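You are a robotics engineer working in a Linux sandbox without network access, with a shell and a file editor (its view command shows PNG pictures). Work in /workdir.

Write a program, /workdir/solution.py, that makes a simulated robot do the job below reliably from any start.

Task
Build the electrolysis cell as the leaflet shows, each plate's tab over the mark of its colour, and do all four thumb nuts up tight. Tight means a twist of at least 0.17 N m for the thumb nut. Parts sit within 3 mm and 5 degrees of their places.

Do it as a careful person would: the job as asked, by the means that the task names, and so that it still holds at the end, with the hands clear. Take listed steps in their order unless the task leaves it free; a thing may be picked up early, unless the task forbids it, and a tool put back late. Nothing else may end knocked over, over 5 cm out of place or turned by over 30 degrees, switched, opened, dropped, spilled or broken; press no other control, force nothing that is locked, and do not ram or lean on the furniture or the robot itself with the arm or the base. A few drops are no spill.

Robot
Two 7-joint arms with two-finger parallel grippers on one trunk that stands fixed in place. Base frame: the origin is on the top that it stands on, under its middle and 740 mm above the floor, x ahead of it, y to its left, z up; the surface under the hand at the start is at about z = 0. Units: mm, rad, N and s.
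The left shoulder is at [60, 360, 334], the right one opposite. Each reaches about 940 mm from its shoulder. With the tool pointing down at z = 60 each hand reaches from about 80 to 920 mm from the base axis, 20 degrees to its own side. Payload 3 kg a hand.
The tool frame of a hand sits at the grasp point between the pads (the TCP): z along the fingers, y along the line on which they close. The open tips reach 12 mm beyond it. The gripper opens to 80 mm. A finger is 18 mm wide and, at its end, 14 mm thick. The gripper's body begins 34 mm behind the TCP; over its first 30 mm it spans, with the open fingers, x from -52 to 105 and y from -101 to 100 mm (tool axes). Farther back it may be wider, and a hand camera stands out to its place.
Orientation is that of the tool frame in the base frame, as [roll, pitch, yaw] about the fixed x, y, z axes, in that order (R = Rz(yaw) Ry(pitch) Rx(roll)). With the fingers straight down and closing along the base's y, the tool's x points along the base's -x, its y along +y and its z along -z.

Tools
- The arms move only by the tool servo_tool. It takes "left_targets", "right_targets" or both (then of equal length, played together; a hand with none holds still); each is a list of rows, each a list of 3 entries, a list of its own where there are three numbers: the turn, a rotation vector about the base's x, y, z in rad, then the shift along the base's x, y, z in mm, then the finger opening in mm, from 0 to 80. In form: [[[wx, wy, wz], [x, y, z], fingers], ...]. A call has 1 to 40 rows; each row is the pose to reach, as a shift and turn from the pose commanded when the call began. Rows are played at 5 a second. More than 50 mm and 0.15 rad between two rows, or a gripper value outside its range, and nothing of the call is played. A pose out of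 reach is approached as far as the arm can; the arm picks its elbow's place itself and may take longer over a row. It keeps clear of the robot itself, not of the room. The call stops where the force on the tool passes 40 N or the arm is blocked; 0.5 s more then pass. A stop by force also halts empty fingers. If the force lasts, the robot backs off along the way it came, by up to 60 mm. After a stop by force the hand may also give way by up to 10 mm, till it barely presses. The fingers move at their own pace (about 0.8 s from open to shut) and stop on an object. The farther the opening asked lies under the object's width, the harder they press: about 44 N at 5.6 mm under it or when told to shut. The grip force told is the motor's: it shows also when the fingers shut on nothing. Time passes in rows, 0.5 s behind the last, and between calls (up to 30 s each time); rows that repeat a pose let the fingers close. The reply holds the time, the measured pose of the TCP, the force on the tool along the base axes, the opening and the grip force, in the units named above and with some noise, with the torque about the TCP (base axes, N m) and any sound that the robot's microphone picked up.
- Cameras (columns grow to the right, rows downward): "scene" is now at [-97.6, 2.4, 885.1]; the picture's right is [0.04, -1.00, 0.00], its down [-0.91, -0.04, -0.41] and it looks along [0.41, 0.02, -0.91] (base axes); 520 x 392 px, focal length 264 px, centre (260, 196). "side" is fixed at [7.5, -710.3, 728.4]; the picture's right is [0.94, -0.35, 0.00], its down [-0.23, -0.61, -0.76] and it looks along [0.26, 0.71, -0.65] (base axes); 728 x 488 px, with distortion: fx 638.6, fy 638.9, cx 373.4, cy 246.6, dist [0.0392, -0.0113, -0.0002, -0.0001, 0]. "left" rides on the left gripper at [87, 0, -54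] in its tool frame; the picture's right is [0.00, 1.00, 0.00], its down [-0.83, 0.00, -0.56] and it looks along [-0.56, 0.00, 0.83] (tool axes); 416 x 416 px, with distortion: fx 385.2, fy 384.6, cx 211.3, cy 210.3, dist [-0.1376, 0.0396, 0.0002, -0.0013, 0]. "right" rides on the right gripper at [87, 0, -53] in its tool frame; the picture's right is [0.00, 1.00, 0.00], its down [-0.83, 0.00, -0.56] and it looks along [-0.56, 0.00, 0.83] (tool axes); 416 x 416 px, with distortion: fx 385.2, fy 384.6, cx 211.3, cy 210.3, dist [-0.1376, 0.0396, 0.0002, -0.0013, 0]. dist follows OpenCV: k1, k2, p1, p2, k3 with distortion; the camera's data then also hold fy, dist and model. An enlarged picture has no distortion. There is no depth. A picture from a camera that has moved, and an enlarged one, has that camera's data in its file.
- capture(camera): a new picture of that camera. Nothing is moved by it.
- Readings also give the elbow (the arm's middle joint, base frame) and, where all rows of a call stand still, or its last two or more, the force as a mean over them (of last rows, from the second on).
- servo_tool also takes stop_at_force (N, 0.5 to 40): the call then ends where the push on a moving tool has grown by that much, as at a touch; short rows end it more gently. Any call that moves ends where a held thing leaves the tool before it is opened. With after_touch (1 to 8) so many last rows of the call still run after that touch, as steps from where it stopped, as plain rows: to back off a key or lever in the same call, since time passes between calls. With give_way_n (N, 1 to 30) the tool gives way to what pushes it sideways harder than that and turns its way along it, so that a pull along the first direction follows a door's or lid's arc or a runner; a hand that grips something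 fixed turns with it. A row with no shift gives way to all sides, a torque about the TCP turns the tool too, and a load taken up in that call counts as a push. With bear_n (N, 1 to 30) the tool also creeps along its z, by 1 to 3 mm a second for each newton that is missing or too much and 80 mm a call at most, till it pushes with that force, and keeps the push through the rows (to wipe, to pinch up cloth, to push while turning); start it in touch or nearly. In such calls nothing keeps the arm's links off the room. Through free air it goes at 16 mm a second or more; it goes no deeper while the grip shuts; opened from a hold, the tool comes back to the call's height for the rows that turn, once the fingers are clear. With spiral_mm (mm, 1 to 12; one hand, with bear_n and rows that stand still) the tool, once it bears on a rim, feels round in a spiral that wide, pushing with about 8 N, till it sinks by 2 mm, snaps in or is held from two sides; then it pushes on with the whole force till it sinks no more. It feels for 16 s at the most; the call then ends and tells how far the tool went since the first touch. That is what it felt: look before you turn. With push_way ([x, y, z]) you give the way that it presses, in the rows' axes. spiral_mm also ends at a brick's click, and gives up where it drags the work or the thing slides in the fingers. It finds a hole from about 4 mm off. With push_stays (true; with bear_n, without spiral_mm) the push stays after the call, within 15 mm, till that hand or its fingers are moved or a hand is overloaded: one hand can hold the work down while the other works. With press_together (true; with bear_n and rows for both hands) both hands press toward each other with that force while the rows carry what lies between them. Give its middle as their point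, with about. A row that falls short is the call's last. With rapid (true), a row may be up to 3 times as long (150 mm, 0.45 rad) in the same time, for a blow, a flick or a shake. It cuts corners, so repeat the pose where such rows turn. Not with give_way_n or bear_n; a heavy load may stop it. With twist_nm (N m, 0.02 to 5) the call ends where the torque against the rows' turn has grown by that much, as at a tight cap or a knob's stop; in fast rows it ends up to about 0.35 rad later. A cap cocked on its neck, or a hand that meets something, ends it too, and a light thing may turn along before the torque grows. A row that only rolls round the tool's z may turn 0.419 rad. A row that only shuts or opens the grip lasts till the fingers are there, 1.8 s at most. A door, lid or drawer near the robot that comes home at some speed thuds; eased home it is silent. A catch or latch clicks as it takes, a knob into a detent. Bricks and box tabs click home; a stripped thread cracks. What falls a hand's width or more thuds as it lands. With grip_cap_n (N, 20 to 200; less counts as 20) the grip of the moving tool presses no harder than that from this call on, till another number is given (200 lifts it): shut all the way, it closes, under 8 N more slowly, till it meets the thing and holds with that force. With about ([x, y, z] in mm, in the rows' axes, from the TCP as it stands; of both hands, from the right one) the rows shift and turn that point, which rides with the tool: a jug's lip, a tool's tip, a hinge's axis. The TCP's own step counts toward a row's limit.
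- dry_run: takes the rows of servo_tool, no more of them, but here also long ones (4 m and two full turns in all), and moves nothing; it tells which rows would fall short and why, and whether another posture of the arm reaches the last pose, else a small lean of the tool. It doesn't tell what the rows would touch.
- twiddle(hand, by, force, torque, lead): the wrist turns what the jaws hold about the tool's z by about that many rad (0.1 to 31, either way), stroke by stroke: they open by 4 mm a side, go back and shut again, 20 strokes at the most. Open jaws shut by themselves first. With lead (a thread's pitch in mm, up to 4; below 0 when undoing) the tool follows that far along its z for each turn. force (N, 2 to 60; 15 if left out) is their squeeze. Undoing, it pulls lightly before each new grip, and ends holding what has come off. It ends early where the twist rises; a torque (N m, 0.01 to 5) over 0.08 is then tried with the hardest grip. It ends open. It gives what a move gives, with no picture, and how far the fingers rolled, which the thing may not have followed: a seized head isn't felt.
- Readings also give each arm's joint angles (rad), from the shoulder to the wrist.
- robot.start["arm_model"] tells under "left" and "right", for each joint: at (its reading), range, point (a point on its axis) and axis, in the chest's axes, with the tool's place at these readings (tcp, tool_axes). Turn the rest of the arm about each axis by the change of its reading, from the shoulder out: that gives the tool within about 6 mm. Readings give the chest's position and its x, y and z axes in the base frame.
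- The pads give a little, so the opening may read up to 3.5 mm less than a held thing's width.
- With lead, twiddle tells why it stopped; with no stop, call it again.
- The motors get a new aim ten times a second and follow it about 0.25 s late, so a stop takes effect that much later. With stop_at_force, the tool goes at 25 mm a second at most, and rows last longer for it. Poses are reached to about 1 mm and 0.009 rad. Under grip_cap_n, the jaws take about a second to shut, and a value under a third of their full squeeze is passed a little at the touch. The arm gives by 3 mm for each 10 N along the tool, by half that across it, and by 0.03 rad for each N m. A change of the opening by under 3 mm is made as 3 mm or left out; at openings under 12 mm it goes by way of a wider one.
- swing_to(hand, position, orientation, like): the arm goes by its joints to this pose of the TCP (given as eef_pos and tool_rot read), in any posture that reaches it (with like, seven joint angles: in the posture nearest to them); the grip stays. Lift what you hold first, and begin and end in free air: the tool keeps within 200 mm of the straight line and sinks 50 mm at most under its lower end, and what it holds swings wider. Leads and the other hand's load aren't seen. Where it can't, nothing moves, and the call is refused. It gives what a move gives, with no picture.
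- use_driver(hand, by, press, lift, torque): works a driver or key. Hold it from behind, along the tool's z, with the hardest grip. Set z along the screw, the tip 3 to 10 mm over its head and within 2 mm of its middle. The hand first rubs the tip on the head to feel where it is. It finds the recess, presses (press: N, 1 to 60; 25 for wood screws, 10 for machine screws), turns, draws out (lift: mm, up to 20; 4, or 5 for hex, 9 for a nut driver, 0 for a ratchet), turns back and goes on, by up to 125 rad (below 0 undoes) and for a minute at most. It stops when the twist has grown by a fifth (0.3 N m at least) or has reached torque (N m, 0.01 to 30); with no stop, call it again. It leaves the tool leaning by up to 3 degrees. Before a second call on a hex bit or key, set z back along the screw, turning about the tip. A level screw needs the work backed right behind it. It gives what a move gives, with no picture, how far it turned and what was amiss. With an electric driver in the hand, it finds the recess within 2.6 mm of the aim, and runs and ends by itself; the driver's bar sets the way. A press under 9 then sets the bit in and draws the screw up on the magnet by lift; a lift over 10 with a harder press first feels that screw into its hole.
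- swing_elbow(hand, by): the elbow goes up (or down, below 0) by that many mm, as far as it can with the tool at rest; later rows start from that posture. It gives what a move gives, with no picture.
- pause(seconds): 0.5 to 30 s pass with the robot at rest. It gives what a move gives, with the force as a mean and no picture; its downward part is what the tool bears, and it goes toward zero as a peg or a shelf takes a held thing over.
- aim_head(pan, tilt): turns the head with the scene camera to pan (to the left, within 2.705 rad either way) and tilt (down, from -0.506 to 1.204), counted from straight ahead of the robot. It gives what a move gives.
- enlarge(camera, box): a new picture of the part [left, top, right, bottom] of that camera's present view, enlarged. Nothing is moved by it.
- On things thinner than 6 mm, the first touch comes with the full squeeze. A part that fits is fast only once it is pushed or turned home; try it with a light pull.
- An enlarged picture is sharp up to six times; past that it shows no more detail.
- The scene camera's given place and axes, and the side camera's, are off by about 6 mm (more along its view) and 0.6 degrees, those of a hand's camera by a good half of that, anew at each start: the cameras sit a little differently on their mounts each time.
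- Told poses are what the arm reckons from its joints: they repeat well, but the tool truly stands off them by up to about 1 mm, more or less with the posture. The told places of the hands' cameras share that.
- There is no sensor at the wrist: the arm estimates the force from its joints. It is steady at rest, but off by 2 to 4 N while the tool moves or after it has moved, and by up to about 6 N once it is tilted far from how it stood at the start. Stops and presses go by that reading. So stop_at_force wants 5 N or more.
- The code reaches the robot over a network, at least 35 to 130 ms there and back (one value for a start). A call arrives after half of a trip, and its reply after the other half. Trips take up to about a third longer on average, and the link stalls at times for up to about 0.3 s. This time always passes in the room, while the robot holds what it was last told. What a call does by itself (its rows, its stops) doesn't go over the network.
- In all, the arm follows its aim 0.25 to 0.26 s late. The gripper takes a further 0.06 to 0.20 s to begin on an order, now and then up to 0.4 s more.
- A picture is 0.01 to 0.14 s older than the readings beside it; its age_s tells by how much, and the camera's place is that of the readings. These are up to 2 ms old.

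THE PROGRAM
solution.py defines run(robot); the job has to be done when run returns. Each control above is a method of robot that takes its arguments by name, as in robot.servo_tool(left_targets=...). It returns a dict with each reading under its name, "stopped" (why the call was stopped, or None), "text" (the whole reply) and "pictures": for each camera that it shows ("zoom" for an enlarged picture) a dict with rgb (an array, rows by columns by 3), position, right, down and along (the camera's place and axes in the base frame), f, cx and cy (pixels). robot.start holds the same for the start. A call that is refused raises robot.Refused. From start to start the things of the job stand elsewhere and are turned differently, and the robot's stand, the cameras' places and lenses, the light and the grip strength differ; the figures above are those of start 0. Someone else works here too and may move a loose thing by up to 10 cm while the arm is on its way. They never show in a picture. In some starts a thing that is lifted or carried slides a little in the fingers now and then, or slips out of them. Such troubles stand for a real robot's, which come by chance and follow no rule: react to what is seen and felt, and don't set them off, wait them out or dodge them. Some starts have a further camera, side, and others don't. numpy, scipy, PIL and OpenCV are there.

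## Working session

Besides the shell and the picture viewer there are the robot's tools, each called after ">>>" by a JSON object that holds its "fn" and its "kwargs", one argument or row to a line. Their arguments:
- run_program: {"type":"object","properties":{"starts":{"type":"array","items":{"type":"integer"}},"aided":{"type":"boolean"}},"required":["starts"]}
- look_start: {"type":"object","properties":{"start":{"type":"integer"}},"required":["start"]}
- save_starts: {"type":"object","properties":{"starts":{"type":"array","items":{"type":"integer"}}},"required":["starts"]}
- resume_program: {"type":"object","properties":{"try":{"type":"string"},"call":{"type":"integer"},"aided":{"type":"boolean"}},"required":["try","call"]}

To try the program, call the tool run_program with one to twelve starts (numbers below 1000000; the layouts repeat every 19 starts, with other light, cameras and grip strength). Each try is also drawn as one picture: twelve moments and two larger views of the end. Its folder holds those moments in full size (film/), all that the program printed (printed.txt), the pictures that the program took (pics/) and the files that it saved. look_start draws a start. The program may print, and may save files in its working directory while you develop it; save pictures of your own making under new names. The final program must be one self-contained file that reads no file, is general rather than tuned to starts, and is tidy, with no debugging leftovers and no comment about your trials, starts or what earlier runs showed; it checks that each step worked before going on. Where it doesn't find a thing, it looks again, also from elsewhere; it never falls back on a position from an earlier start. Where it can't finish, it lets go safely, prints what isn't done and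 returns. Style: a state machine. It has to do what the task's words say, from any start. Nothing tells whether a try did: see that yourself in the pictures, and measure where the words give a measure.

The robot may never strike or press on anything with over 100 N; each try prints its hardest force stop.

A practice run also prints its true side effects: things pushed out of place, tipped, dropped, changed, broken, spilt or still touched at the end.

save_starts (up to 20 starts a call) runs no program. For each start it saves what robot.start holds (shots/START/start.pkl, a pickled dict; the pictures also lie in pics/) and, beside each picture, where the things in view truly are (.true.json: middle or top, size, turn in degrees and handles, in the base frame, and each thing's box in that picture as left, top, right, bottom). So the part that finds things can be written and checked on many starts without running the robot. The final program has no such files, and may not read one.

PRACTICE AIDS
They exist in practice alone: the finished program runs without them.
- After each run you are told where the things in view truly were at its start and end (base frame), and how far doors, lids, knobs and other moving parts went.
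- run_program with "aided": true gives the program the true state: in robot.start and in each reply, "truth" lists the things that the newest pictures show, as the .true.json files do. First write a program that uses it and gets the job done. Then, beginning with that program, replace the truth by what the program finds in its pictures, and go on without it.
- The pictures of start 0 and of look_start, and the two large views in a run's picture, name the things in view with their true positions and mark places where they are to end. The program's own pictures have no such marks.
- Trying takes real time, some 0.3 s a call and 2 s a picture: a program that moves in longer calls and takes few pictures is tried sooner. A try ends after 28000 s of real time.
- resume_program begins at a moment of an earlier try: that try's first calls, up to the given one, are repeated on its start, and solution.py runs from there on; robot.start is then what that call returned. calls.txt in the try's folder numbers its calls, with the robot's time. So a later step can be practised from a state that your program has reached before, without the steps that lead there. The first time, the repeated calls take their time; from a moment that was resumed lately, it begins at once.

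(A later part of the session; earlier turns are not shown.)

```bash
cd /workdir/dev; cat m0_head.py m1_body.py
```

```text
"""Builds the electrolysis cell: five sheets, the top block, two clamp bars and four thumb nuts.

The head camera finds things roughly. The hand cameras, calibrated on the cell's coloured marks,
fit edge models of the parts before each grip, in the grip, and after each part is put on.
Lengths are in mm, angles in rad; a pose is a 4 x 4 matrix in the base frame.
"""
import copy
import heapq
import itertools
import math
from dataclasses import dataclass, field, replace
from enum import Enum, auto

import cv2
import numpy as np
from scipy.spatial.transform import Rotation

HANDS = ("left", "right")
OTHER = {"left": "right", "right": "left"}


class Trouble(Exception):
    """A step did not work out; the state machine decides what to try next."""


class Refusal(Trouble):
    """The robot refused a call and did not move."""


class HeldBack(Trouble):
    """The robot ended a move short of its goal, to keep clear of itself."""


# ---------------------------------------------------------------- poses

def pose(shift=(0, 0, 0), turn=(0, 0, 0)):
    """The pose with this position and rotation vector."""
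    T = np.eye(4)
    T[:3, :3] = Rotation.from_rotvec(np.array(turn, float)).as_matrix()
    T[:3, 3] = shift
    return T


def flat(x, y, z, yaw):
    return pose((x, y, z), (0, 0, yaw))


def moved(T, shift):
    """T shifted along the base axes."""
    return pose(shift) @ T


def inverse(T):
    return np.linalg.inv(T)


def carry(T, points):
    return np.asarray(points, float) @ T[:3, :3].T + T[:3, 3]


def turn_of(R):
    return Rotation.from_matrix(R[:3, :3]).as_rotvec()


def euler_of(T):
    """Roll, pitch and yaw."""
    return [math.atan2(T[2, 1], T[2, 2]), math.atan2(-T[2, 0], math.hypot(T[0, 0], T[1, 0])), yaw_of(T)]


def yaw_of(T):
    return math.atan2(T[1, 0], T[0, 0])


def tilt_of(T):
    return math.acos(min(1.0, abs(T[2, 2])))


def apart(A, B):
    """The distance and the angle between two poses."""
    return np.linalg.norm(A[:3, 3] - B[:3, 3]), np.linalg.norm(turn_of(A @ inverse(B)))


def between(A, B, share):
    T = pose(turn=share * turn_of(B @ inverse(A))) @ A
    T[:3, 3] = A[:3, 3] + share * (B[:3, 3] - A[:3, 3])
    return T


DOWN = pose(turn=(math.pi, 0, 0))
HALF_TURN = pose(turn=(0, 0, math.pi))


# ---------------------------------------------------------------- the arms
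# The right arm is modelled; the left one is its mirror image.

LINKS = ((0, 333, 0), (0, 0, -1), (0, 316, 1), (82.5, 0, 1), (-82.5, 384, -1), (0, 0, 1), (88, 0, 1))
FOOT = np.array([60.0, -360.0, 1.0])
TOOL_LENGTH = 207.0
JOINT_SIGN = np.array([1, 1, 1, -1, 1, -1, 1.0])
JOINT_ZERO = np.array([0, 0, 0, 0, 0, math.pi, math.pi])
JOINT_LOW = np.array([-2.86, -1.725, -2.86, 0.11, -2.86, -0.57, -3.645])
JOINT_HIGH = np.array([2.86, 1.725, 2.86, 3.035, 2.86, 3.12, 2.075])
MIRROR = {"right": np.eye(4), "left": np.diag([1.0, -1, 1, 1])}
PARKED = np.array([0.3, -0.45, 0, 1.4, 0, 1.6, -0.8])

# Spheres that cover an arm: link, centre in the link's frame, radius.
SPHERES = np.array(
    [(0, 0, 0, 40, 78), (0, 0, 0, 75, 78), (0, 0, 0, 110, 78), (0, 0, 0, 145, 78), (0, -85, 0, 50, 70),
     (1, 0, 0, -130, 60), (1, 0, -35, -70, 60), (1, 0, -30, 0, 60), (1, 0, -70, 0, 60),
     (2, 0, 0, 30, 60), (2, 0, 0, 70, 60), (2, 0, -70, 35, 60), (2, 0, -120, 0, 60), (2, 0, -170, 0, 60),
     (3, 0, 0, -100, 58), (3, 40, 30, -40, 56), (3, 82, 60, 0, 55), (3, 82, 20, 0, 55),
     (4, 0, 0, 20, 55), (4, 0, 0, 60, 55), (4, -45, 45, 30, 56), (4, -82, 100, 0, 58),
     (5, 0, 0, -230, 58), (5, 0, 35, -180, 50), (5, 0, 75, -130, 32), (5, 0, 82, -80, 34),
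     (5, 0, 50, 0, 52), (5, 0, 70, 0, 50), (6, 0, 0, 0, 52), (6, 88, 32, 0, 48), (6, 88, -10, 0, 48),
     (7, 0, 0, -140, 47), (7, 0, -65, -122, 28), (7, 87, 0, -54, 22), (7, 55, 0, -75, 22), (7, -20, 0, -70, 32)]
    + [(7, 0, y, z, 33) for y in (-68, -34, 0, 34, 68) for z in (-66, -80)], float)
SPHERE_LINK = SPHERES[:, 0].astype(int)
RADII = SPHERES[:, 4]
UPPER, LOWER = SPHERE_LINK <= 2, SPHERE_LINK >= 5
MOVING = SPHERE_LINK >= 3
# The post that carries the head leans back from the origin.
POST = np.array([(-8, 0, 20, 48), (-5, 0, 60, 30), (-22, 0, 100, 30)]
                + [(-25 - 0.17 * z, 0, z, 30) for z in range(140, 900, 40)], float)
BODY_MARGIN = 31.0      # what the robot itself keeps free between its parts
FINGERTIPS = np.array([(x, y, 12.0) for x in (-48, 0, 48) for y in (-56, 0, 56)])
DRAWING_AWAY = 0.15     # the slope at which a way leaves a thing that its end is too close to


def link_step(i, angle):
    a, d, sin_twist = LINKS[i]
    cos_twist = 1 - abs(sin_twist)
    c, s = np.cos(angle), np.sin(angle)
    zero = np.zeros_like(c)
    rows = [[c, -s, zero, zero + a],
            [s * cos_twist, c * cos_twist, zero - sin_twist, zero - d * sin_twist],
            [s * sin_twist, c * sin_twist, zero + cos_twist, zero + d * cos_twist],
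            [zero, zero, zero, zero + 1]]
    return np.moveaxis(np.array(rows), -1, 0)


def link_frames(q):
    """The right arm's eight frames, the last one at the TCP, for each row of joint angles."""
    q = np.atleast_2d(q) * JOINT_SIGN + JOINT_ZERO
    frames = [np.tile(pose(FOOT), (len(q), 1, 1))]
    for i in range(7):
        frames.append(frames[-1] @ link_step(i, q[:, i]))
    frames[7][:, :3, 3] += TOOL_LENGTH * frames[7][:, :3, 2]
    return np.stack(frames, 1)


def tool_poses(hand, q):
    return MIRROR[hand] @ link_frames(q)[:, 7] @ MIRROR[hand]


def sphere_centres(hand, q):
    frames = link_frames(q)[:, SPHERE_LINK]
    centres = np.einsum("nkij,kj->nki", frames[..., :3, :3], SPHERES[:, 1:4]) + frames[..., :3, 3]
    return centres @ MIRROR[hand][:3, :3]


def postures(hand, T):
    """Joint angles that give the tool pose T, in closed form for a sweep of the last joint."""
    T = MIRROR[hand] @ T @ MIRROR[hand]
    q7 = np.linspace(JOINT_LOW[6], JOINT_HIGH[6], 150) + JOINT_ZERO[6]
    R6 = T[:3, :3] @ link_step(6, q7)[:, :3, :3].transpose(0, 2, 1)
    to_shoulder = FOOT + (0, 0, 333) - (T[:3, 3] - TOOL_LENGTH * T[:3, 2] - 88 * R6[:, :, 0])
    upper, fore = math.hypot(82.5, 316), math.hypot(82.5, 384)
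    cos_elbow = (upper ** 2 + fore ** 2 - (to_shoulder ** 2).sum(1)) / (2 * upper * fore)
    q4 = np.arccos(np.clip(cos_elbow, -1, 1)) - math.pi - math.atan2(82.5, 316) - math.atan2(82.5, 384)
    vx = 82.5 - 82.5 * np.cos(q4) - 316 * np.sin(q4)
    vy = 82.5 * np.sin(q4) - 316 * np.cos(q4) - 384
    v6 = np.einsum("nij,ni->nj", R6, to_shoulder)
    good = np.flatnonzero((abs(cos_elbow) < 0.995) & (abs(v6[:, 2]) < abs(vx)))
    q5 = np.arcsin(v6[good, 2] / vx[good])
    q5 = np.concatenate([q5, math.pi - q5])
    q4, q7, R6, vx, vy, v6 = (a[np.tile(good, 2)] for a in (q4, q7, R6, vx, vy, v6))
    q6 = np.arctan2(vy, vx * np.cos(q5)) - np.arctan2(v6[:, 1], v6[:, 0])
    R3 = R6 @ (link_step(3, q4) @ link_step(4, q5) @ link_step(5, q6))[:, :3, :3].transpose(0, 2, 1)
    q = np.concatenate([
        np.stack([np.arctan2(s * R3[:, 1, 2], s * R3[:, 0, 2]), s * np.arccos(np.clip(R3[:, 2, 2], -1, 1)),
                  np.arctan2(s * R3[:, 2, 1], -s * R3[:, 2, 0]), q4, q5, q6, q7], 1) for s in (1, -1)])
    middle = (JOINT_LOW + JOINT_HIGH) / 2
    q = ((q - JOINT_ZERO) * JOINT_SIGN - middle + math.pi) % math.tau - math.pi + middle
    return q[((q > JOINT_LOW) & (q < JOINT_HIGH)).all(1) & (abs(q[:, 2]) < 2.0)]


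def follow(hand, q, goal):
    """The postures along a straight move from q to the pose goal, or None if it falls short."""
    start = link_frames(q)[0, 7]
    goal = MIRROR[hand] @ goal @ MIRROR[hand]
    distance, angle = apart(start, goal)
    steps = max(1, math.ceil(distance / 25), math.ceil(angle / 0.15))
    path, q = [], np.array(q, float)
    for step in range(1, steps + 1):
        aim = between(start, goal, step / steps)
        for _ in range(12):
            frames = link_frames(q)[0]
            tool = frames[7]
            error = np.r_[aim[:3, 3] - tool[:3, 3], 300 * turn_of(aim[:3, :3] @ tool[:3, :3].T)]
            if np.linalg.norm(error) < 0.5:
                break
            axes = frames[1:, :3, 2] * JOINT_SIGN[:, None]
            J = np.c_[np.cross(axes, tool[:3, 3] - frames[1:, :3, 3]), 300 * axes].T
            for _ in range(2):
                change = J.T @ np.linalg.solve(J @ J.T + 25 * np.eye(6), error)
                J = J * ~(((q >= JOINT_HIGH) & (change > 0)) | ((q <= JOINT_LOW) & (change < 0)))
            q = np.clip(q + change, JOINT_LOW, JOINT_HIGH)
        else:
            return None
        path.append(q)


def gaps(centres, radii, others, other_radii):
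    """The least gap between two sets of spheres, for each posture."""
    squares = ((centres ** 2).sum(-1)[..., None] + (others ** 2).sum(-1)[..., None, :]
               - 2 * centres @ np.swapaxes(others, -1, -2))
    return (np.sqrt(np.maximum(squares, 0)) - radii[:, None] - other_radii).min((1, 2))


def off_slab(points, T, half):
    """How far points lie outside a box with the pose T and these half sizes."""
    d = abs((points - T[:3, 3]) @ T[:3, :3]) - half
    return np.linalg.norm(np.maximum(d, 0), axis=-1) + np.minimum(d.max(-1), 0)


LEAFLET_DEPTH, LEAFLET_WIDTH, LEAFLET_HEIGHT = 193.0, 420.0, 265.0
TABLE_MIDDLE = np.array([330.0, 0, 0])


class Room:
    """What the arms have to keep clear of: each other, the post, the table, the leaflet, the cell."""

    def __init__(self):
        self.leaflet = None
        self.cell = None
        self.load = np.zeros((0, 3))    # the corners of a carried part, in the tool's frame
        self.caution = 0.0              # a further margin, after the robot has held a hand back

    def off_leaflet(self, points):
        """How far points lie from the leaflet's stand and from the wall behind it."""
        half = np.array([LEAFLET_DEPTH, LEAFLET_WIDTH, LEAFLET_HEIGHT]) / 2
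        slope = self.leaflet[:3, :3] @ (-half[2], 0, half[0]) / math.hypot(half[0], half[2])
        stand = off_slab(points, self.leaflet @ pose(half * (1, 0, 1)), half)
        stand = np.maximum(stand, (points - self.leaflet[:3, 3]) @ slope - 3)
        return np.minimum(stand, self.leaflet[0, 3] + LEAFLET_DEPTH + 25 - points[..., 0])

    def spares(self, hand, q, other=PARKED, travelling=False):
        """The room to spare, a row for each posture and a column for each danger; below 0 it is too close."""
        centres = sphere_centres(hand, q)
        moving, radii, margin = centres[:, MOVING], RADII[MOVING], BODY_MARGIN + self.caution
        spare = [gaps(centres[:, LOWER], RADII[LOWER], centres[:, UPPER], RADII[UPPER]) - margin,
                 gaps(moving, radii, sphere_centres(OTHER[hand], other)[0], RADII) - margin,
                 gaps(moving, radii, POST[:, :3], POST[:, 3]) - margin]
        arm = SPHERE_LINK[MOVING] < 7
        spare.append((moving[:, arm, 2] - radii[arm]).min(1) - 50)
        if travelling:
            tools = tool_poses(hand, q)
            tips = np.r_[FINGERTIPS, self.load] @ tools[:, :3, :3].transpose(0, 2, 1) + tools[:, None, :3, 3]
            moving, radii = np.concatenate([moving, tips], 1), np.r_[radii, np.zeros(tips.shape[1])]
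            spare.append((moving[..., 2] - radii).min(1) - 55)
            if self.cell is not None:
                spare.append(off_slab(moving, self.cell @ pose((0, 0, 45)), np.array([75, 55, 45])) - radii - 12)
        if self.leaflet is not None:
            spare.append(self.off_leaflet(moving) - radii - (25 if travelling else 6))
        return np.column_stack(spare)

    def clearance(self, hand, q, other=PARKED, travelling=False):
        return self.spares(hand, q, other, travelling).min(1)

    def way_clear(self, hand, q, other, slope=DRAWING_AWAY):
        """Whether a way through these postures is clear, or draws away from what its ends are too close to."""
        spare = self.spares(hand, q, other, travelling=True)
        steps = np.linalg.norm(np.diff(tool_poses(hand, q)[:, :3, 3], axis=0), axis=1)
        gain = slope * np.r_[0, steps.cumsum()][:, None]
        return (spare > np.minimum(0, np.minimum(spare[0] + gain, spare[-1] + gain[-1] - gain)) - 1.5).all()

    def posture(self, hand, T, near=None, travelling=False):
        """The best clear posture for the tool pose T and its cost, or (None, inf)."""
        q = postures(hand, T)
        q = q[abs(q[:, 4]) < 1.9]
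        if len(q) == 0:
            return None, math.inf
        spare = self.clearance(hand, q, travelling=travelling)
        slack = np.minimum(q - JOINT_LOW, JOINT_HIGH - q)
        cost = (np.maximum(0, 1 - slack / (0.3, 0.3, 0.3, 0.12, 0.3, 0.3, 0.45)) ** 2).sum(1) * 2
        cost += 2.5 * np.maximum(0, 1 - spare / 25) + 0.25 * q[:, 2] ** 2 + 0.4 * q[:, 4] ** 2
        if near is not None:
            cost += 0.12 * abs(q - near).sum(1)
        cost[spare < 0] = math.inf
        best = cost.argmin()
        return (q[best], cost[best]) if cost[best] < math.inf else (None, math.inf)

    def glide(self, hand, q, goal):
        """The posture after a straight move from q to the goal, or None if that is not clear."""
        path = follow(hand, q, goal)
        if path is None:
            return None
        spare = self.spares(hand, np.r_[[q], path])
        return path[-1] if (spare > np.minimum(0, spare[0]) - 3).all() else None

    def above(self, hand, q, height):
        """The posture higher up from which the tool can glide to where it is at q, or None."""
        tool = tool_poses(hand, q)[0]
        inward = (TABLE_MIDDLE - tool[:3, 3]) * (1, 1, 0)
        inward /= np.linalg.norm(inward) + 1e-6
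        for up, aside in ((1, 0), (1, 0.5), (0.6, 0), (0.6, 0.6), (0.3, 0.3)):
            high = self.glide(hand, q, moved(tool, height * (aside * inward + (0, 0, up))))
            if high is not None:
                return high
        return None

    def roll_range(self, hand, q):
        """How far the tool can roll back and forth about its z by the last joint alone."""
        reaches = []
        for way in (-1, 1):
            angles = np.arange(1, 30) * 0.2
            sweep = q + np.outer(angles * way * MIRROR[hand][1, 1], np.eye(7)[6])
            clear = (self.clearance(hand, sweep) > 0) & (sweep[:, 6] > JOINT_LOW[6] + 0.4) & (sweep[:, 6] < JOINT_HIGH[6] - 0.4)
            reaches.append(0.2 * np.argmin(clear))
        return reaches

    def leg_clear(self, hand, a, b, other, slope):
        """Whether the joints can go straight from a to b."""
        q = np.linspace(a, b, 5 + int(abs(b - a).max() / 0.04))
        tools = tool_poses(hand, q)[:, :3, 3]
        chord = np.linspace(tools[0], tools[-1], 30)
        if np.linalg.norm(tools[:, None] - chord, axis=2).min(1).max() > 160:
            return False
        if tools[:, 2].min() < min(tools[0, 2], tools[-1, 2]) - 35:
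            return False
        return self.way_clear(hand, q, other, slope)

    def waypoints(self, hand, ends, scattered):
        """Postures that a way between the ends may lead through: next to them, over the table, or at random."""
        stops, chance = [], np.random.default_rng(0)
        for end in ends:
            tool = tool_poses(hand, end)[0]
            for shift in [(0, 0, 90)] + [carry(flat(0, 0, 60, n * math.tau / 8), (90, 0, 0)) for n in range(8)]:
                path = follow(hand, end, moved(tool, shift))
                if path is not None:
                    stops.append(path[-1])
            stops += [np.array([q1, -0.15, 0, 2.2, 0, 1.1, end[6]]) for q1 in (-1.2, -0.5, 0.1, 0.6, 1.0)]
            for spread in (0.2, 0.5) * scattered:
                near = np.clip(chance.normal(end, spread, (40, 7)), JOINT_LOW + 0.1, JOINT_HIGH - 0.1)
                stops += list(near[np.argsort(-self.clearance(hand, near, travelling=True))[:15]])
        return np.array(stops)

    def route(self, hand, start, goal, other, barred=()):
        """The postures to swing through from start to goal: the shortest chain of clear legs."""
        def usable_leg(a, b, slope):
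            refused = any(abs(a - first).max() < 0.1 and abs(b - last).max() < 0.1 for first, last in barred)
            return not refused and self.leg_clear(hand, a, b, other, slope)

        if usable_leg(start, goal, DRAWING_AWAY):
            return [goal]
        for scattered, slope in ((False, DRAWING_AWAY), (True, DRAWING_AWAY), (True, 0)):
            stops = self.waypoints(hand, (start, goal), scattered)
            stops = np.r_[[start, goal], stops[self.clearance(hand, stops, other, travelling=True) > 5]]
            length = abs(stops[:, None] - stops).max(2) + 0.2 * abs(stops[:, None] - stops).sum(2) + 0.8
            frontier, seen = [(0.0, 0.0, [0])], set()
            while frontier:
                _, so_far, chain = heapq.heappop(frontier)
                last = chain[-1]
                if last in seen or (len(chain) > 1 and not usable_leg(stops[chain[-2]], stops[last], slope)):
                    continue
                if last == 1:
                    return list(stops[chain[1:]])
                seen.add(last)
                for n in set(range(len(stops))) - seen:
                    further = so_far + length[last, n]
                    heapq.heappush(frontier, (further + length[n, 1] * (n != 1), further, chain + [n]))
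        raise Trouble(f"the {hand} arm has no clear way")
```

```bash
cd /workdir/dev; cat m2_arms.py m3_shapes.py
```

```text
class Arms:
    """The robot's controls, in terms of poses."""

    def __init__(self, robot, room):
        self.robot, self.room, self.reading = robot, room, robot.start
        self.opening = {hand: 80.0 for hand in HANDS}
        self.aim = {hand: self.tool(hand) for hand in HANDS}

    def call(self, control, **arguments):
        try:
            reply = getattr(self.robot, control)(**arguments)
        except self.robot.Refused as refusal:
            raise Refusal(f"{control} was refused: {refusal}") from refusal
        if "left_eef_pos" in reply:
            self.reading = reply
        return reply

    def tool(self, hand):
        T = pose(self.reading[f"{hand}_eef_pos"])
        T[:3, :3] = Rotation.from_euler("xyz", self.reading[f"{hand}_tool_rot"]).as_matrix()
        return T

    def joints(self, hand):
        return np.array(self.reading[f"{hand}_joint angles"], float)

    def width(self, hand):
        return self.reading[f"{hand}_gripper_width"]

    def squeezing(self, hand):
        """Whether the fingers are shut on something."""
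        return self.width(hand) > self.opening[hand] + 4

    def drive(self, hand, control, goal, arguments):
        """Calls a control that moves the hand, and keeps track of the pose that the arm is told to hold."""
        reply = self.call(control, **arguments)
        tool, stopped = self.tool(hand), reply["stopped"]
        arrived = goal is not None and stopped is None and apart(tool, goal)[0] < 2.5
        self.aim[hand] = between(goal, tool, 0.3) if arrived else tool
        if "left the tool" in (stopped or ""):
            raise Trouble("the part slipped out of the fingers")
        return stopped

    def play(self, hand, rows, goal=None, **options):
        """Plays rows that lead to the goal; tells why they were stopped, or None."""
        return self.drive(hand, "servo_tool", goal, {f"{hand}_targets": rows, **options})

    def rows(self, hand, goal, step=45.0):
        """The rows of a straight move from the present pose."""
        tool = self.aim[hand]
        shift, turn = goal[:3, 3] - tool[:3, 3], turn_of(goal @ inverse(tool))
        count = min(38, max(1, math.ceil(np.linalg.norm(shift) / step), math.ceil(np.linalg.norm(turn) / 0.14)))
        return [[(turn * n / count).tolist(), (shift * n / count).tolist(), self.opening[hand]]
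                for n in range(1, count + 1)]

    def still(self, hand, count):
        return [[[0, 0, 0], [0, 0, 0], self.opening[hand]]] * count

    def slide(self, hand, goal, step=45.0, **options):
        """Moves straight toward the goal; tells what stopped the move, or None."""
        return self.play(hand, self.rows(hand, goal, step), goal, **options)

    def move(self, hand, goal, step=45.0, **options):
        """Moves straight to the goal through what should be free air."""
        stopped = self.slide(hand, goal, step, **options)
        if stopped:
            raise Trouble(f"the {hand} hand did not get where it should: {stopped}")
        if apart(self.tool(hand), goal)[0] > 6:
            raise HeldBack(f"the {hand} hand fell short")

    def settle(self, hand, goal, tolerance):
        """Corrects the tool's pose until it is that near the goal, as far as the arm allows."""
        for _ in range(4):
            distance, angle = apart(self.tool(hand), goal)
            if distance < tolerance and angle < tolerance / 50:
                break
            self.move(hand, goal)

    def roll(self, hand, angle, sink=0.0, step=0.4, **options):
        """Turns the upright tool clockwise, as seen from above, and lowers it meanwhile."""
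        count = math.ceil(abs(angle) / step)
        rows = [[[0, 0, -angle * n / count], [0, 0, -sink * n / count], self.opening[hand]] for n in range(1, count + 1)]
        stopped = self.play(hand, rows, moved(self.aim[hand] @ flat(0, 0, 0, angle), (0, 0, -sink)), **options)
        if stopped:
            raise Trouble(f"the {hand} wrist was stopped in its turn: {stopped}")

    def fingers(self, hand, opening, **options):
        self.opening[hand] = float(np.clip(opening, 0, 80))
        self.play(hand, self.still(hand, 1), self.aim[hand], **options)

    def swing(self, hand, q):
        T = tool_poses(hand, q)[0]
        stopped = self.drive(hand, "swing_to", None, dict(
            hand=hand, position=T[:3, 3].tolist(), orientation=euler_of(T), like=q.tolist()))
        if stopped:
            raise Trouble(f"the {hand} arm was stopped on its way: {stopped}")

    def travel(self, hand, q):
        """Brings the arm to a posture through free air."""
        goal, barred = tool_poses(hand, q)[0], []
        distance, angle = apart(self.tool(hand), goal)
        path = follow(hand, self.joints(hand), goal) if distance < 200 and angle < 0.8 else None
        if path is not None and abs(path[-1] - q).max() < 0.25:
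            if self.room.way_clear(hand, np.r_[[self.joints(hand)], path], self.joints(OTHER[hand])):
                return self.move(hand, goal)
        while len(barred) < 5:
            for stop in self.room.route(hand, self.joints(hand), q, self.joints(OTHER[hand]), barred):
                try:
                    self.swing(hand, stop)
                except Refusal:
                    barred.append((self.joints(hand), stop))
                    break
            else:
                return
        raise Trouble(f"the {hand} arm finds no way")

    def rise(self, hand, height=130.0):
        """Lifts the tool out of whatever it is among, toward that height."""
        missing = height - self.tool(hand)[2, 3]
        if missing > 40:
            self.slide(hand, moved(self.tool(hand), (0, 0, 35)), step=12)
            missing -= 35
        q = self.room.above(hand, self.joints(hand), missing) if missing > 10 else None
        if q is not None:
            self.slide(hand, tool_poses(hand, q)[0], step=30)

    def park(self, hands=HANDS):
        for hand in hands:
            if apart(self.tool(hand), tool_poses(hand, PARKED)[0])[0] > 15:
                self.rise(hand)
                self.travel(hand, PARKED)

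    def engage(self, hand, q):
        """Brings one arm to a posture, with the other one out of its way."""
        self.park([OTHER[hand]])
        self.travel(hand, q)

    def retreat(self, reach, distance):
        """Draws the tool back the way it came, and on upward."""
        hand, high = reach.hand, tool_poses(reach.hand, reach.high)[0]
        self.move(hand, moved(self.aim[hand], -distance * reach.way), step=12)
        if apart(self.tool(hand), high)[1] < 0.3:
            self.slide(hand, high, step=30)
        else:
            self.rise(hand, high[2, 3])


# ---------------------------------------------------------------- what the things look like

PLAIN, RED, YELLOW, BLUE, DARK, TINT = range(6)


@dataclass
class Box:
    pose: np.ndarray
    half: np.ndarray

    def at(self, T):
        return Box(T @ self.pose, self.half)

    def grown(self, margin):
        return Box(self.pose, self.half + margin)

    def corners(self):
        return carry(self.pose, np.array(list(itertools.product((-1, 1), repeat=3))) * self.half)

    def wires(self):
        """Points along the twelve edges."""
        lines = []
        for axis, a, b in itertools.product(range(3), (-1, 1), (-1, 1)):
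            steps = np.linspace(-1, 1, 2 + int(self.half[axis] / 1.5))
            lines.append(np.roll(np.c_[steps, a + 0 * steps, b + 0 * steps], axis, 1))
        return carry(self.pose, np.concatenate(lines) * self.half)


def box(x, y, z):
    """The box over these three ranges."""
    ranges = np.array([x, y, z], float)
    return Box(pose(ranges.mean(1)), abs(ranges[:, 1] - ranges[:, 0]) / 2)


def crossings(starts, ways, solid):
    """Where lines enter and leave a box, in units of their ways."""
    starts = (starts - solid.pose[:3, 3]) @ solid.pose[:3, :3]
    ways = ways @ solid.pose[:3, :3] + 1e-9
    a, b = (-solid.half - starts) / ways, (solid.half - starts) / ways
    return np.minimum(a, b).max(-1), np.maximum(a, b).min(-1)


def hidden(eye, points, boxes):
    """Which points lie behind one of the boxes."""
    behind = np.zeros(len(points), bool)
    for solid in boxes:
        enter, leave = crossings(eye, points - eye, solid)
        behind |= (enter < leave) & (enter < 1) & (leave > 0)
    return behind


@dataclass
class Hold:
    """A portion of a part that the fingers can close on along its y."""
    solid: Box
    bite: float                 # how far the fingertips reach past its top
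    offsets: tuple = (0,)       # the places along its x
    cost: float = 0.0


ALONG_THE_SIDES = (0, -8, 8, -17, 17, -27, 27)


class Shape:
    """A thing's edges, colours, bulk and holds in its own frame."""

    def __init__(self, name, turns=2, squeeze=30, fixture=False):
        self.name, self.turns, self.squeeze, self.fixture = name, turns, squeeze, fixture
        self.holds = []
        self.boxes, self.covers = [], []    # its bulk, and what of it hides its own edges
        self.rims = np.zeros((0, 7))    # x, y, lowest z, highest z, outward x, outward y, colour
        self.posts = np.zeros((0, 8))   # a point on a cylinder's axis, the axis, radius, colour
        self.spots = np.zeros((0, 4))   # a point and its colour; a negative one is absent there

    def rim(self, xy, outward, z, colour):
        count = len(xy)
        rows = np.c_[xy, np.tile(z, (count, 1)), np.broadcast_to(outward, (count, 2)), np.full(count, colour)]
        self.rims = np.r_[self.rims, rows]

    def spot(self, xs, ys, z, colour):
        self.spots = np.r_[self.spots, [(x, y, z, colour) for x in xs for y in ys]]

    def slab(self, x, y, z, colour=PLAIN, spacing=4.5, solid=True):
        corners = np.array([(x[0], y[0]), (x[1], y[0]), (x[1], y[1]), (x[0], y[1])], float)
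        for a, b in zip(corners, np.roll(corners, -1, 0)):
            length = np.linalg.norm(b - a)
            along = (b - a) / length
            steps = np.linspace(2, length - 2, max(1, round(length / spacing)))
            self.rim(a + steps[:, None] * along, (along[1], -along[0]), z, colour)
        if solid:
            self.boxes.append(box(x, y, z))

    def circle(self, x, y, radius, z, colour=PLAIN, count=12, hole=True):
        angles = np.arange(count) * math.tau / count
        ring = np.c_[np.cos(angles), np.sin(angles)]
        self.rim((x, y) + radius * ring, -ring if hole else ring, z, colour)

    def ring_of_spots(self, radius, z, colour, count=8):
        for angle in np.arange(count) * math.tau / count:
            self.spot([radius * math.cos(angle)], [radius * math.sin(angle)], z, colour)

    def post(self, a, b, radius, count, colour=PLAIN):
        axis = np.subtract(b, a) / math.dist(a, b)
        self.posts = np.r_[self.posts, [(*p, *axis, radius, colour) for p in np.linspace(a, b, count)]]

    def with_parts(self, things, outlined):
        """This shape with things that lie level on it; only those of the outlined shapes add their edges."""
        whole = copy.deepcopy(self)
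        for part, seat in ((thing.shape, thing.pose) for thing in things):
            whole.covers += [solid.grown(-0.5) for solid in part.bulk(seat)]
            if part in outlined:
                R, shift, rims, posts = seat[:3, :3], seat[:3, 3], part.rims, part.posts
                whole.rims = np.r_[whole.rims, np.c_[rims[:, :2] @ R[:2, :2].T + shift[:2], rims[:, 2:4] + shift[2],
                                                     rims[:, 4:6] @ R[:2, :2].T, rims[:, 6]]]
                whole.posts = np.r_[whole.posts, np.c_[carry(seat, posts[:, :3]), posts[:, 3:6] @ R.T, posts[:, 6:]]]
        return whole

    def without_colours(self):
        plain = copy.copy(self)
        plain.spots = np.zeros((0, 4))
        return plain

    def squashed(self, shares):
        """This shape as it looks when it is shorter by these shares along its x and y."""
        small = copy.deepcopy(self)
        for points in (small.rims, small.spots):
            points[:, :2] *= 1 - shares
        return small

    @property
    def half(self):
        """The half sizes of its main body."""
        return abs(self.boxes[0].corners()).max(0)

    def bulk(self, T):
        return [solid.at(T) for solid in self.boxes]

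    def edges(self, eye):
        """The edges that show from the eye: points, tangents, outward ways, colours and weights."""
        rims, posts = self.rims, self.posts
        near, far = (rims[:, 3], rims[:, 2]) if eye[2] > 0 else (rims[:, 2], rims[:, 3])
        sight = eye - np.c_[rims[:, :2], near]
        facing = (sight[:, :2] * rims[:, 4:6]).sum(1)
        crease = facing * abs(near - far) > 0.007 * (sight ** 2).sum(1)
        outward = np.c_[rims[:, 4:6], 0 * near]
        tangent = np.cross((0, 0, 1), outward)
        side = np.cross(posts[:, 3:6], eye - posts[:, :3])
        side /= np.linalg.norm(side, axis=1, keepdims=True)
        groups = [(np.c_[rims[:, :2], np.where(facing > 0, far, near)], tangent, outward, rims[:, 6], 1 + 0 * near),
                  (np.c_[rims[:, :2], near][crease], tangent[crease], outward[crease],
                   np.full(crease.sum(), PLAIN), np.full(crease.sum(), 0.4))]
        groups += [(posts[:, :3] + s * posts[:, 6:7] * side, posts[:, 3:6], s * side, posts[:, 7], np.ones(len(posts)))
                   for s in (-1, 1)]
        columns = [np.concatenate(column) for column in zip(*groups)]
        shown = ~hidden(eye, columns[0], self.covers)
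        return [column[shown] for column in columns]


PIN_X, ROD_X, ROD_Y = 37.0, 26.0, 40.0
PLATE_TOP, STACK_FOOT, PIN_TOP, ROD_TOP, NUT_SEAT = 12.0, 30.0, 60.0, 80.0, 79.5
RODS = [(ROD_X, ROD_Y), (-ROD_X, -ROD_Y), (ROD_X, -ROD_Y), (-ROD_X, ROD_Y)]
SLOTS = [(-95, -65), (0, -75), (95, -75), (-95, 75), (0, 75)]


def sheet_shape(name, thickness, colour=PLAIN, tab=None):
    shape, z = Shape(name, 1 if tab else 2, squeeze=20), (-thickness / 2, thickness / 2)
    shape.slab((-46, 46), (-28, 28), z, colour)
    shape.holds.append(Hold(shape.boxes[0], 10, ALONG_THE_SIDES))
    for x in (-PIN_X, PIN_X):
        shape.circle(x, 0, 3.6, (z[1], z[1]), count=8)
    if colour != PLAIN:
        shape.spot((-40, -27, 27, 40), (-22, -10, 10, 22), z[1], colour)
        shape.spot((-13, 0, 13), (-23.5, 23.5), z[1], colour)
    if tab:
        shape.slab((46, 70), (-8, 8), z, tab, spacing=3)
        shape.spot((50, 54, 58, 62, 66), (-4, 0, 4), z[1], tab)
        shape.spot((38, 50, 58, 66, 77), (-15, 15), z[1], -tab)
        shape.spot((-20, 0, 20, 40, 77), (0,), z[1], -tab)
        shape.ring_of_spots(12, z[1], -YELLOW)
    return shape


def gasket_shape():
    shape = sheet_shape("gasket", 3, RED)
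    shape.circle(0, 0, 19, (-1.5, 1.5), RED, count=28)
    shape.ring_of_spots(12, 1.5, -RED)
    shape.spot((-54, 54), (-20, 0, 20), 1.5, -RED)
    shape.spot((-30, 0, 30), (-35, 35), 1.5, -RED)
    wall = box((-9, 9), (17, 46), (-1.5, 1.5))      # between its window and its end
    shape.holds += [Hold(wall.at(flat(0, 0, 0, s * math.pi / 2)), 6.5, cost=1.5) for s in (-1, 1)]
    return shape


def membrane_shape():
    shape = sheet_shape("membrane frame", 4)
    shape.circle(0, 0, 19, (1.2, 1.2), YELLOW, count=28, hole=False)
    for radius, colour in ((7, YELLOW), (15, YELLOW), (24, -YELLOW)):
        shape.ring_of_spots(radius, 2, colour)
    return shape


def block_shape():
    shape = Shape("top block")
    shape.slab((-46, 46), (-28, 28), (-9, 9))
    shape.holds.append(Hold(shape.boxes[0], 16, ALONG_THE_SIDES))
    for s in (-1, 1):
        shape.circle(s * PIN_X, 0, 3.6, (9, 9), count=8)
        shape.post((s * 52, s * 17, 0), (s * 59, s * 17, 0), 3.0, 4)
        shape.boxes.append(box((s * 46, s * 61), (s * 13, s * 21), (-4, 4)))
    shape.spot((-40, -20, 0, 20, 40), (-21, 0, 21), 9, TINT)
    shape.spot((-40, -20, 0, 20, 40), (-37, 37), 0, -TINT)
    shape.spot((-55, 55), (-17, 0, 17), 0, -TINT)
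    return shape


def bar_shape():
    shape = Shape("clamp bar")
    shape.slab((-50, 50), (-8, 8), (-4, 4), BLUE, spacing=3.5)
    faces = box((-50, 50), (-4, 4), (-8, 8)).at(pose(turn=(math.pi / 2, 0, 0)))
    shape.holds += [Hold(shape.boxes[0], 7, ALONG_THE_SIDES), Hold(faces, 5, cost=1.0)]
    for x in (-ROD_Y, ROD_Y):
        shape.circle(x, 0, 3.6, (4, 4), count=8)
    shape.spot((-46, -32, -20, -7, 7, 20, 32, 46), (-4.5, 4.5), 4, BLUE)
    shape.spot((-42, -21, 0, 21, 42), (-17, 17), 0, -BLUE)
    shape.spot((-59, 59), (-3, 3), 0, -BLUE)
    return shape


def nut_shape():
    """A knurled wheel on a collar."""
    shape = Shape("thumb nut", turns=0)
    shape.circle(0, 0, 11.9, (-2.5, 7.5), YELLOW, count=32, hole=False)
    shape.circle(0, 0, 6.5, (-7.5, -7.5), YELLOW, count=12, hole=False)
    shape.circle(0, 0, 3.2, (7.5, 7.5), count=12)
    shape.post((0, 0, -1), (0, 0, 6), 12.1, 3, YELLOW)
    shape.post((0, 0, -6), (0, 0, -4), 6.5, 2, YELLOW)
    shape.ring_of_spots(7.5, 5, YELLOW)
    shape.ring_of_spots(19, 2, -YELLOW)
    for yaw in np.arange(4) * math.pi / 4:
        shape.boxes += [box((-r, r), (-0.41 * r, 0.41 * r), z).at(flat(0, 0, 0, yaw))
                        for r, z in ((11, (-2.5, 7.5)), (6, (-7.5, -2.5)))]
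    shape.covers = [solid.grown(-0.4) for solid in shape.boxes[::2]]
    across = box((-5, 5), (-12, 12), (-2.5, 7.5))
    shape.holds = [Hold(across.at(flat(0, 0, 0, n * math.pi / 12)), 12.5) for n in range(12)]
    return shape


def cell_shape():
    shape = Shape("cell base", turns=1, fixture=True)
    shape.slab((-79.3, 79.3), (-59.3, 59.3), (0, PLATE_TOP), spacing=12)
    for x, colour in (((53.15, 76.85), BLUE), ((-76.85, -53.15), RED)):
        shape.slab(x, (-12.85, 36.85), (12.2, 12.2), colour, spacing=2.5, solid=False)
        shape.spot(np.linspace(*x, 5)[1:-1], (-8, 0, 8, 16), 12.2, colour)
        shape.spot(np.linspace(*x, 5)[1:-1], (-21, 45), 12.2, -colour)
    shape.covers = [box((-46, 46), (-28, 28), (PLATE_TOP, STACK_FOOT))]
    shape.boxes += shape.covers
    for s in (-1, 1):
        shape.boxes.append(box((s * 46, s * 61), (s * 13, s * 21), (17, 25)))
        shape.boxes.append(box((s * PIN_X - 2.5, s * PIN_X + 2.5), (-2.5, 2.5), (STACK_FOOT, PIN_TOP)))
    for x, y in RODS:
        shape.post((x, y, 20), (x, y, 68), 2.9, 8)
        shape.post((x, y, 73.5), (x, y, 78.5), 2.9, 4)
        shape.circle(x, y, 2.4, (ROD_TOP, ROD_TOP), count=10, hole=False)
        shape.boxes.append(box((x - 2.7, x + 2.7), (y - 2.7, y + 2.7), (PLATE_TOP, ROD_TOP)))
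    return shape


def tray_shape(name, half_x, half_y):
    shape = Shape(name, turns=1, fixture=True)
    shape.slab((-half_x, half_x), (-half_y, half_y), (0, 4), spacing=8)
    for inset, colour in ((8, TINT), (-10, -TINT)):
        x, y = half_x - inset, half_y - inset
        shape.spot(np.linspace(-x, x, 7), (-y, y), 4, colour)
        shape.spot((-x, x), np.linspace(-y, y, 7), 4, colour)
    return shape


def sheet_tray_shape():
    shape = tray_shape("sheet tray", 135, 135)
    for (x, y), side in itertools.product(SLOTS, (-27.5, 27.5)):
        shape.slab((x - 20, x + 20), (y + side - 3, y + side + 3), (4, 18), spacing=8)
    return shape


def bar_tray_shape():
    shape = tray_shape("bar tray", 80, 110)
    for x in (-52, -8):
        shape.slab((x - 3, x + 3), (-60, 60), (4, 14), spacing=8)
    shape.boxes += [box((53.5, 58.5), (y - 2.5, y + 2.5), (4, 16)) for y in (-75, -25, 25, 75)]
    return shape


def leaflet_shape():
    """The leaning board: its frame lies on the middle of its foot, with x toward the wall."""
    shape = Shape("leaflet", turns=1, fixture=True)
    side, slope = LEAFLET_WIDTH / 2, math.atan2(LEAFLET_HEIGHT, LEAFLET_DEPTH)
    shape.post((0, 5 - side, 2), (0, side - 5, 2), 0, 30)
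    for y in (-side, side):
        shape.post((4, y, 7), (LEAFLET_DEPTH - 4, y, LEAFLET_HEIGHT - 3), 0, 20)
    board = box((0, math.hypot(LEAFLET_DEPTH, LEAFLET_HEIGHT)), (-side, side), (-2, 2))
    shape.boxes = [board.at(pose(turn=(0, -slope, 0)))]
    return shape


GASKET, MEMBRANE, BLOCK, BAR, NUT = gasket_shape(), membrane_shape(), block_shape(), bar_shape(), nut_shape()
ANODE, CATHODE = sheet_shape("anode plate", 3, DARK, RED), sheet_shape("cathode plate", 3, tab=BLUE)
CELL, SHEET_TRAY, BAR_TRAY, LEAFLET = cell_shape(), sheet_tray_shape(), bar_tray_shape(), leaflet_shape()
```

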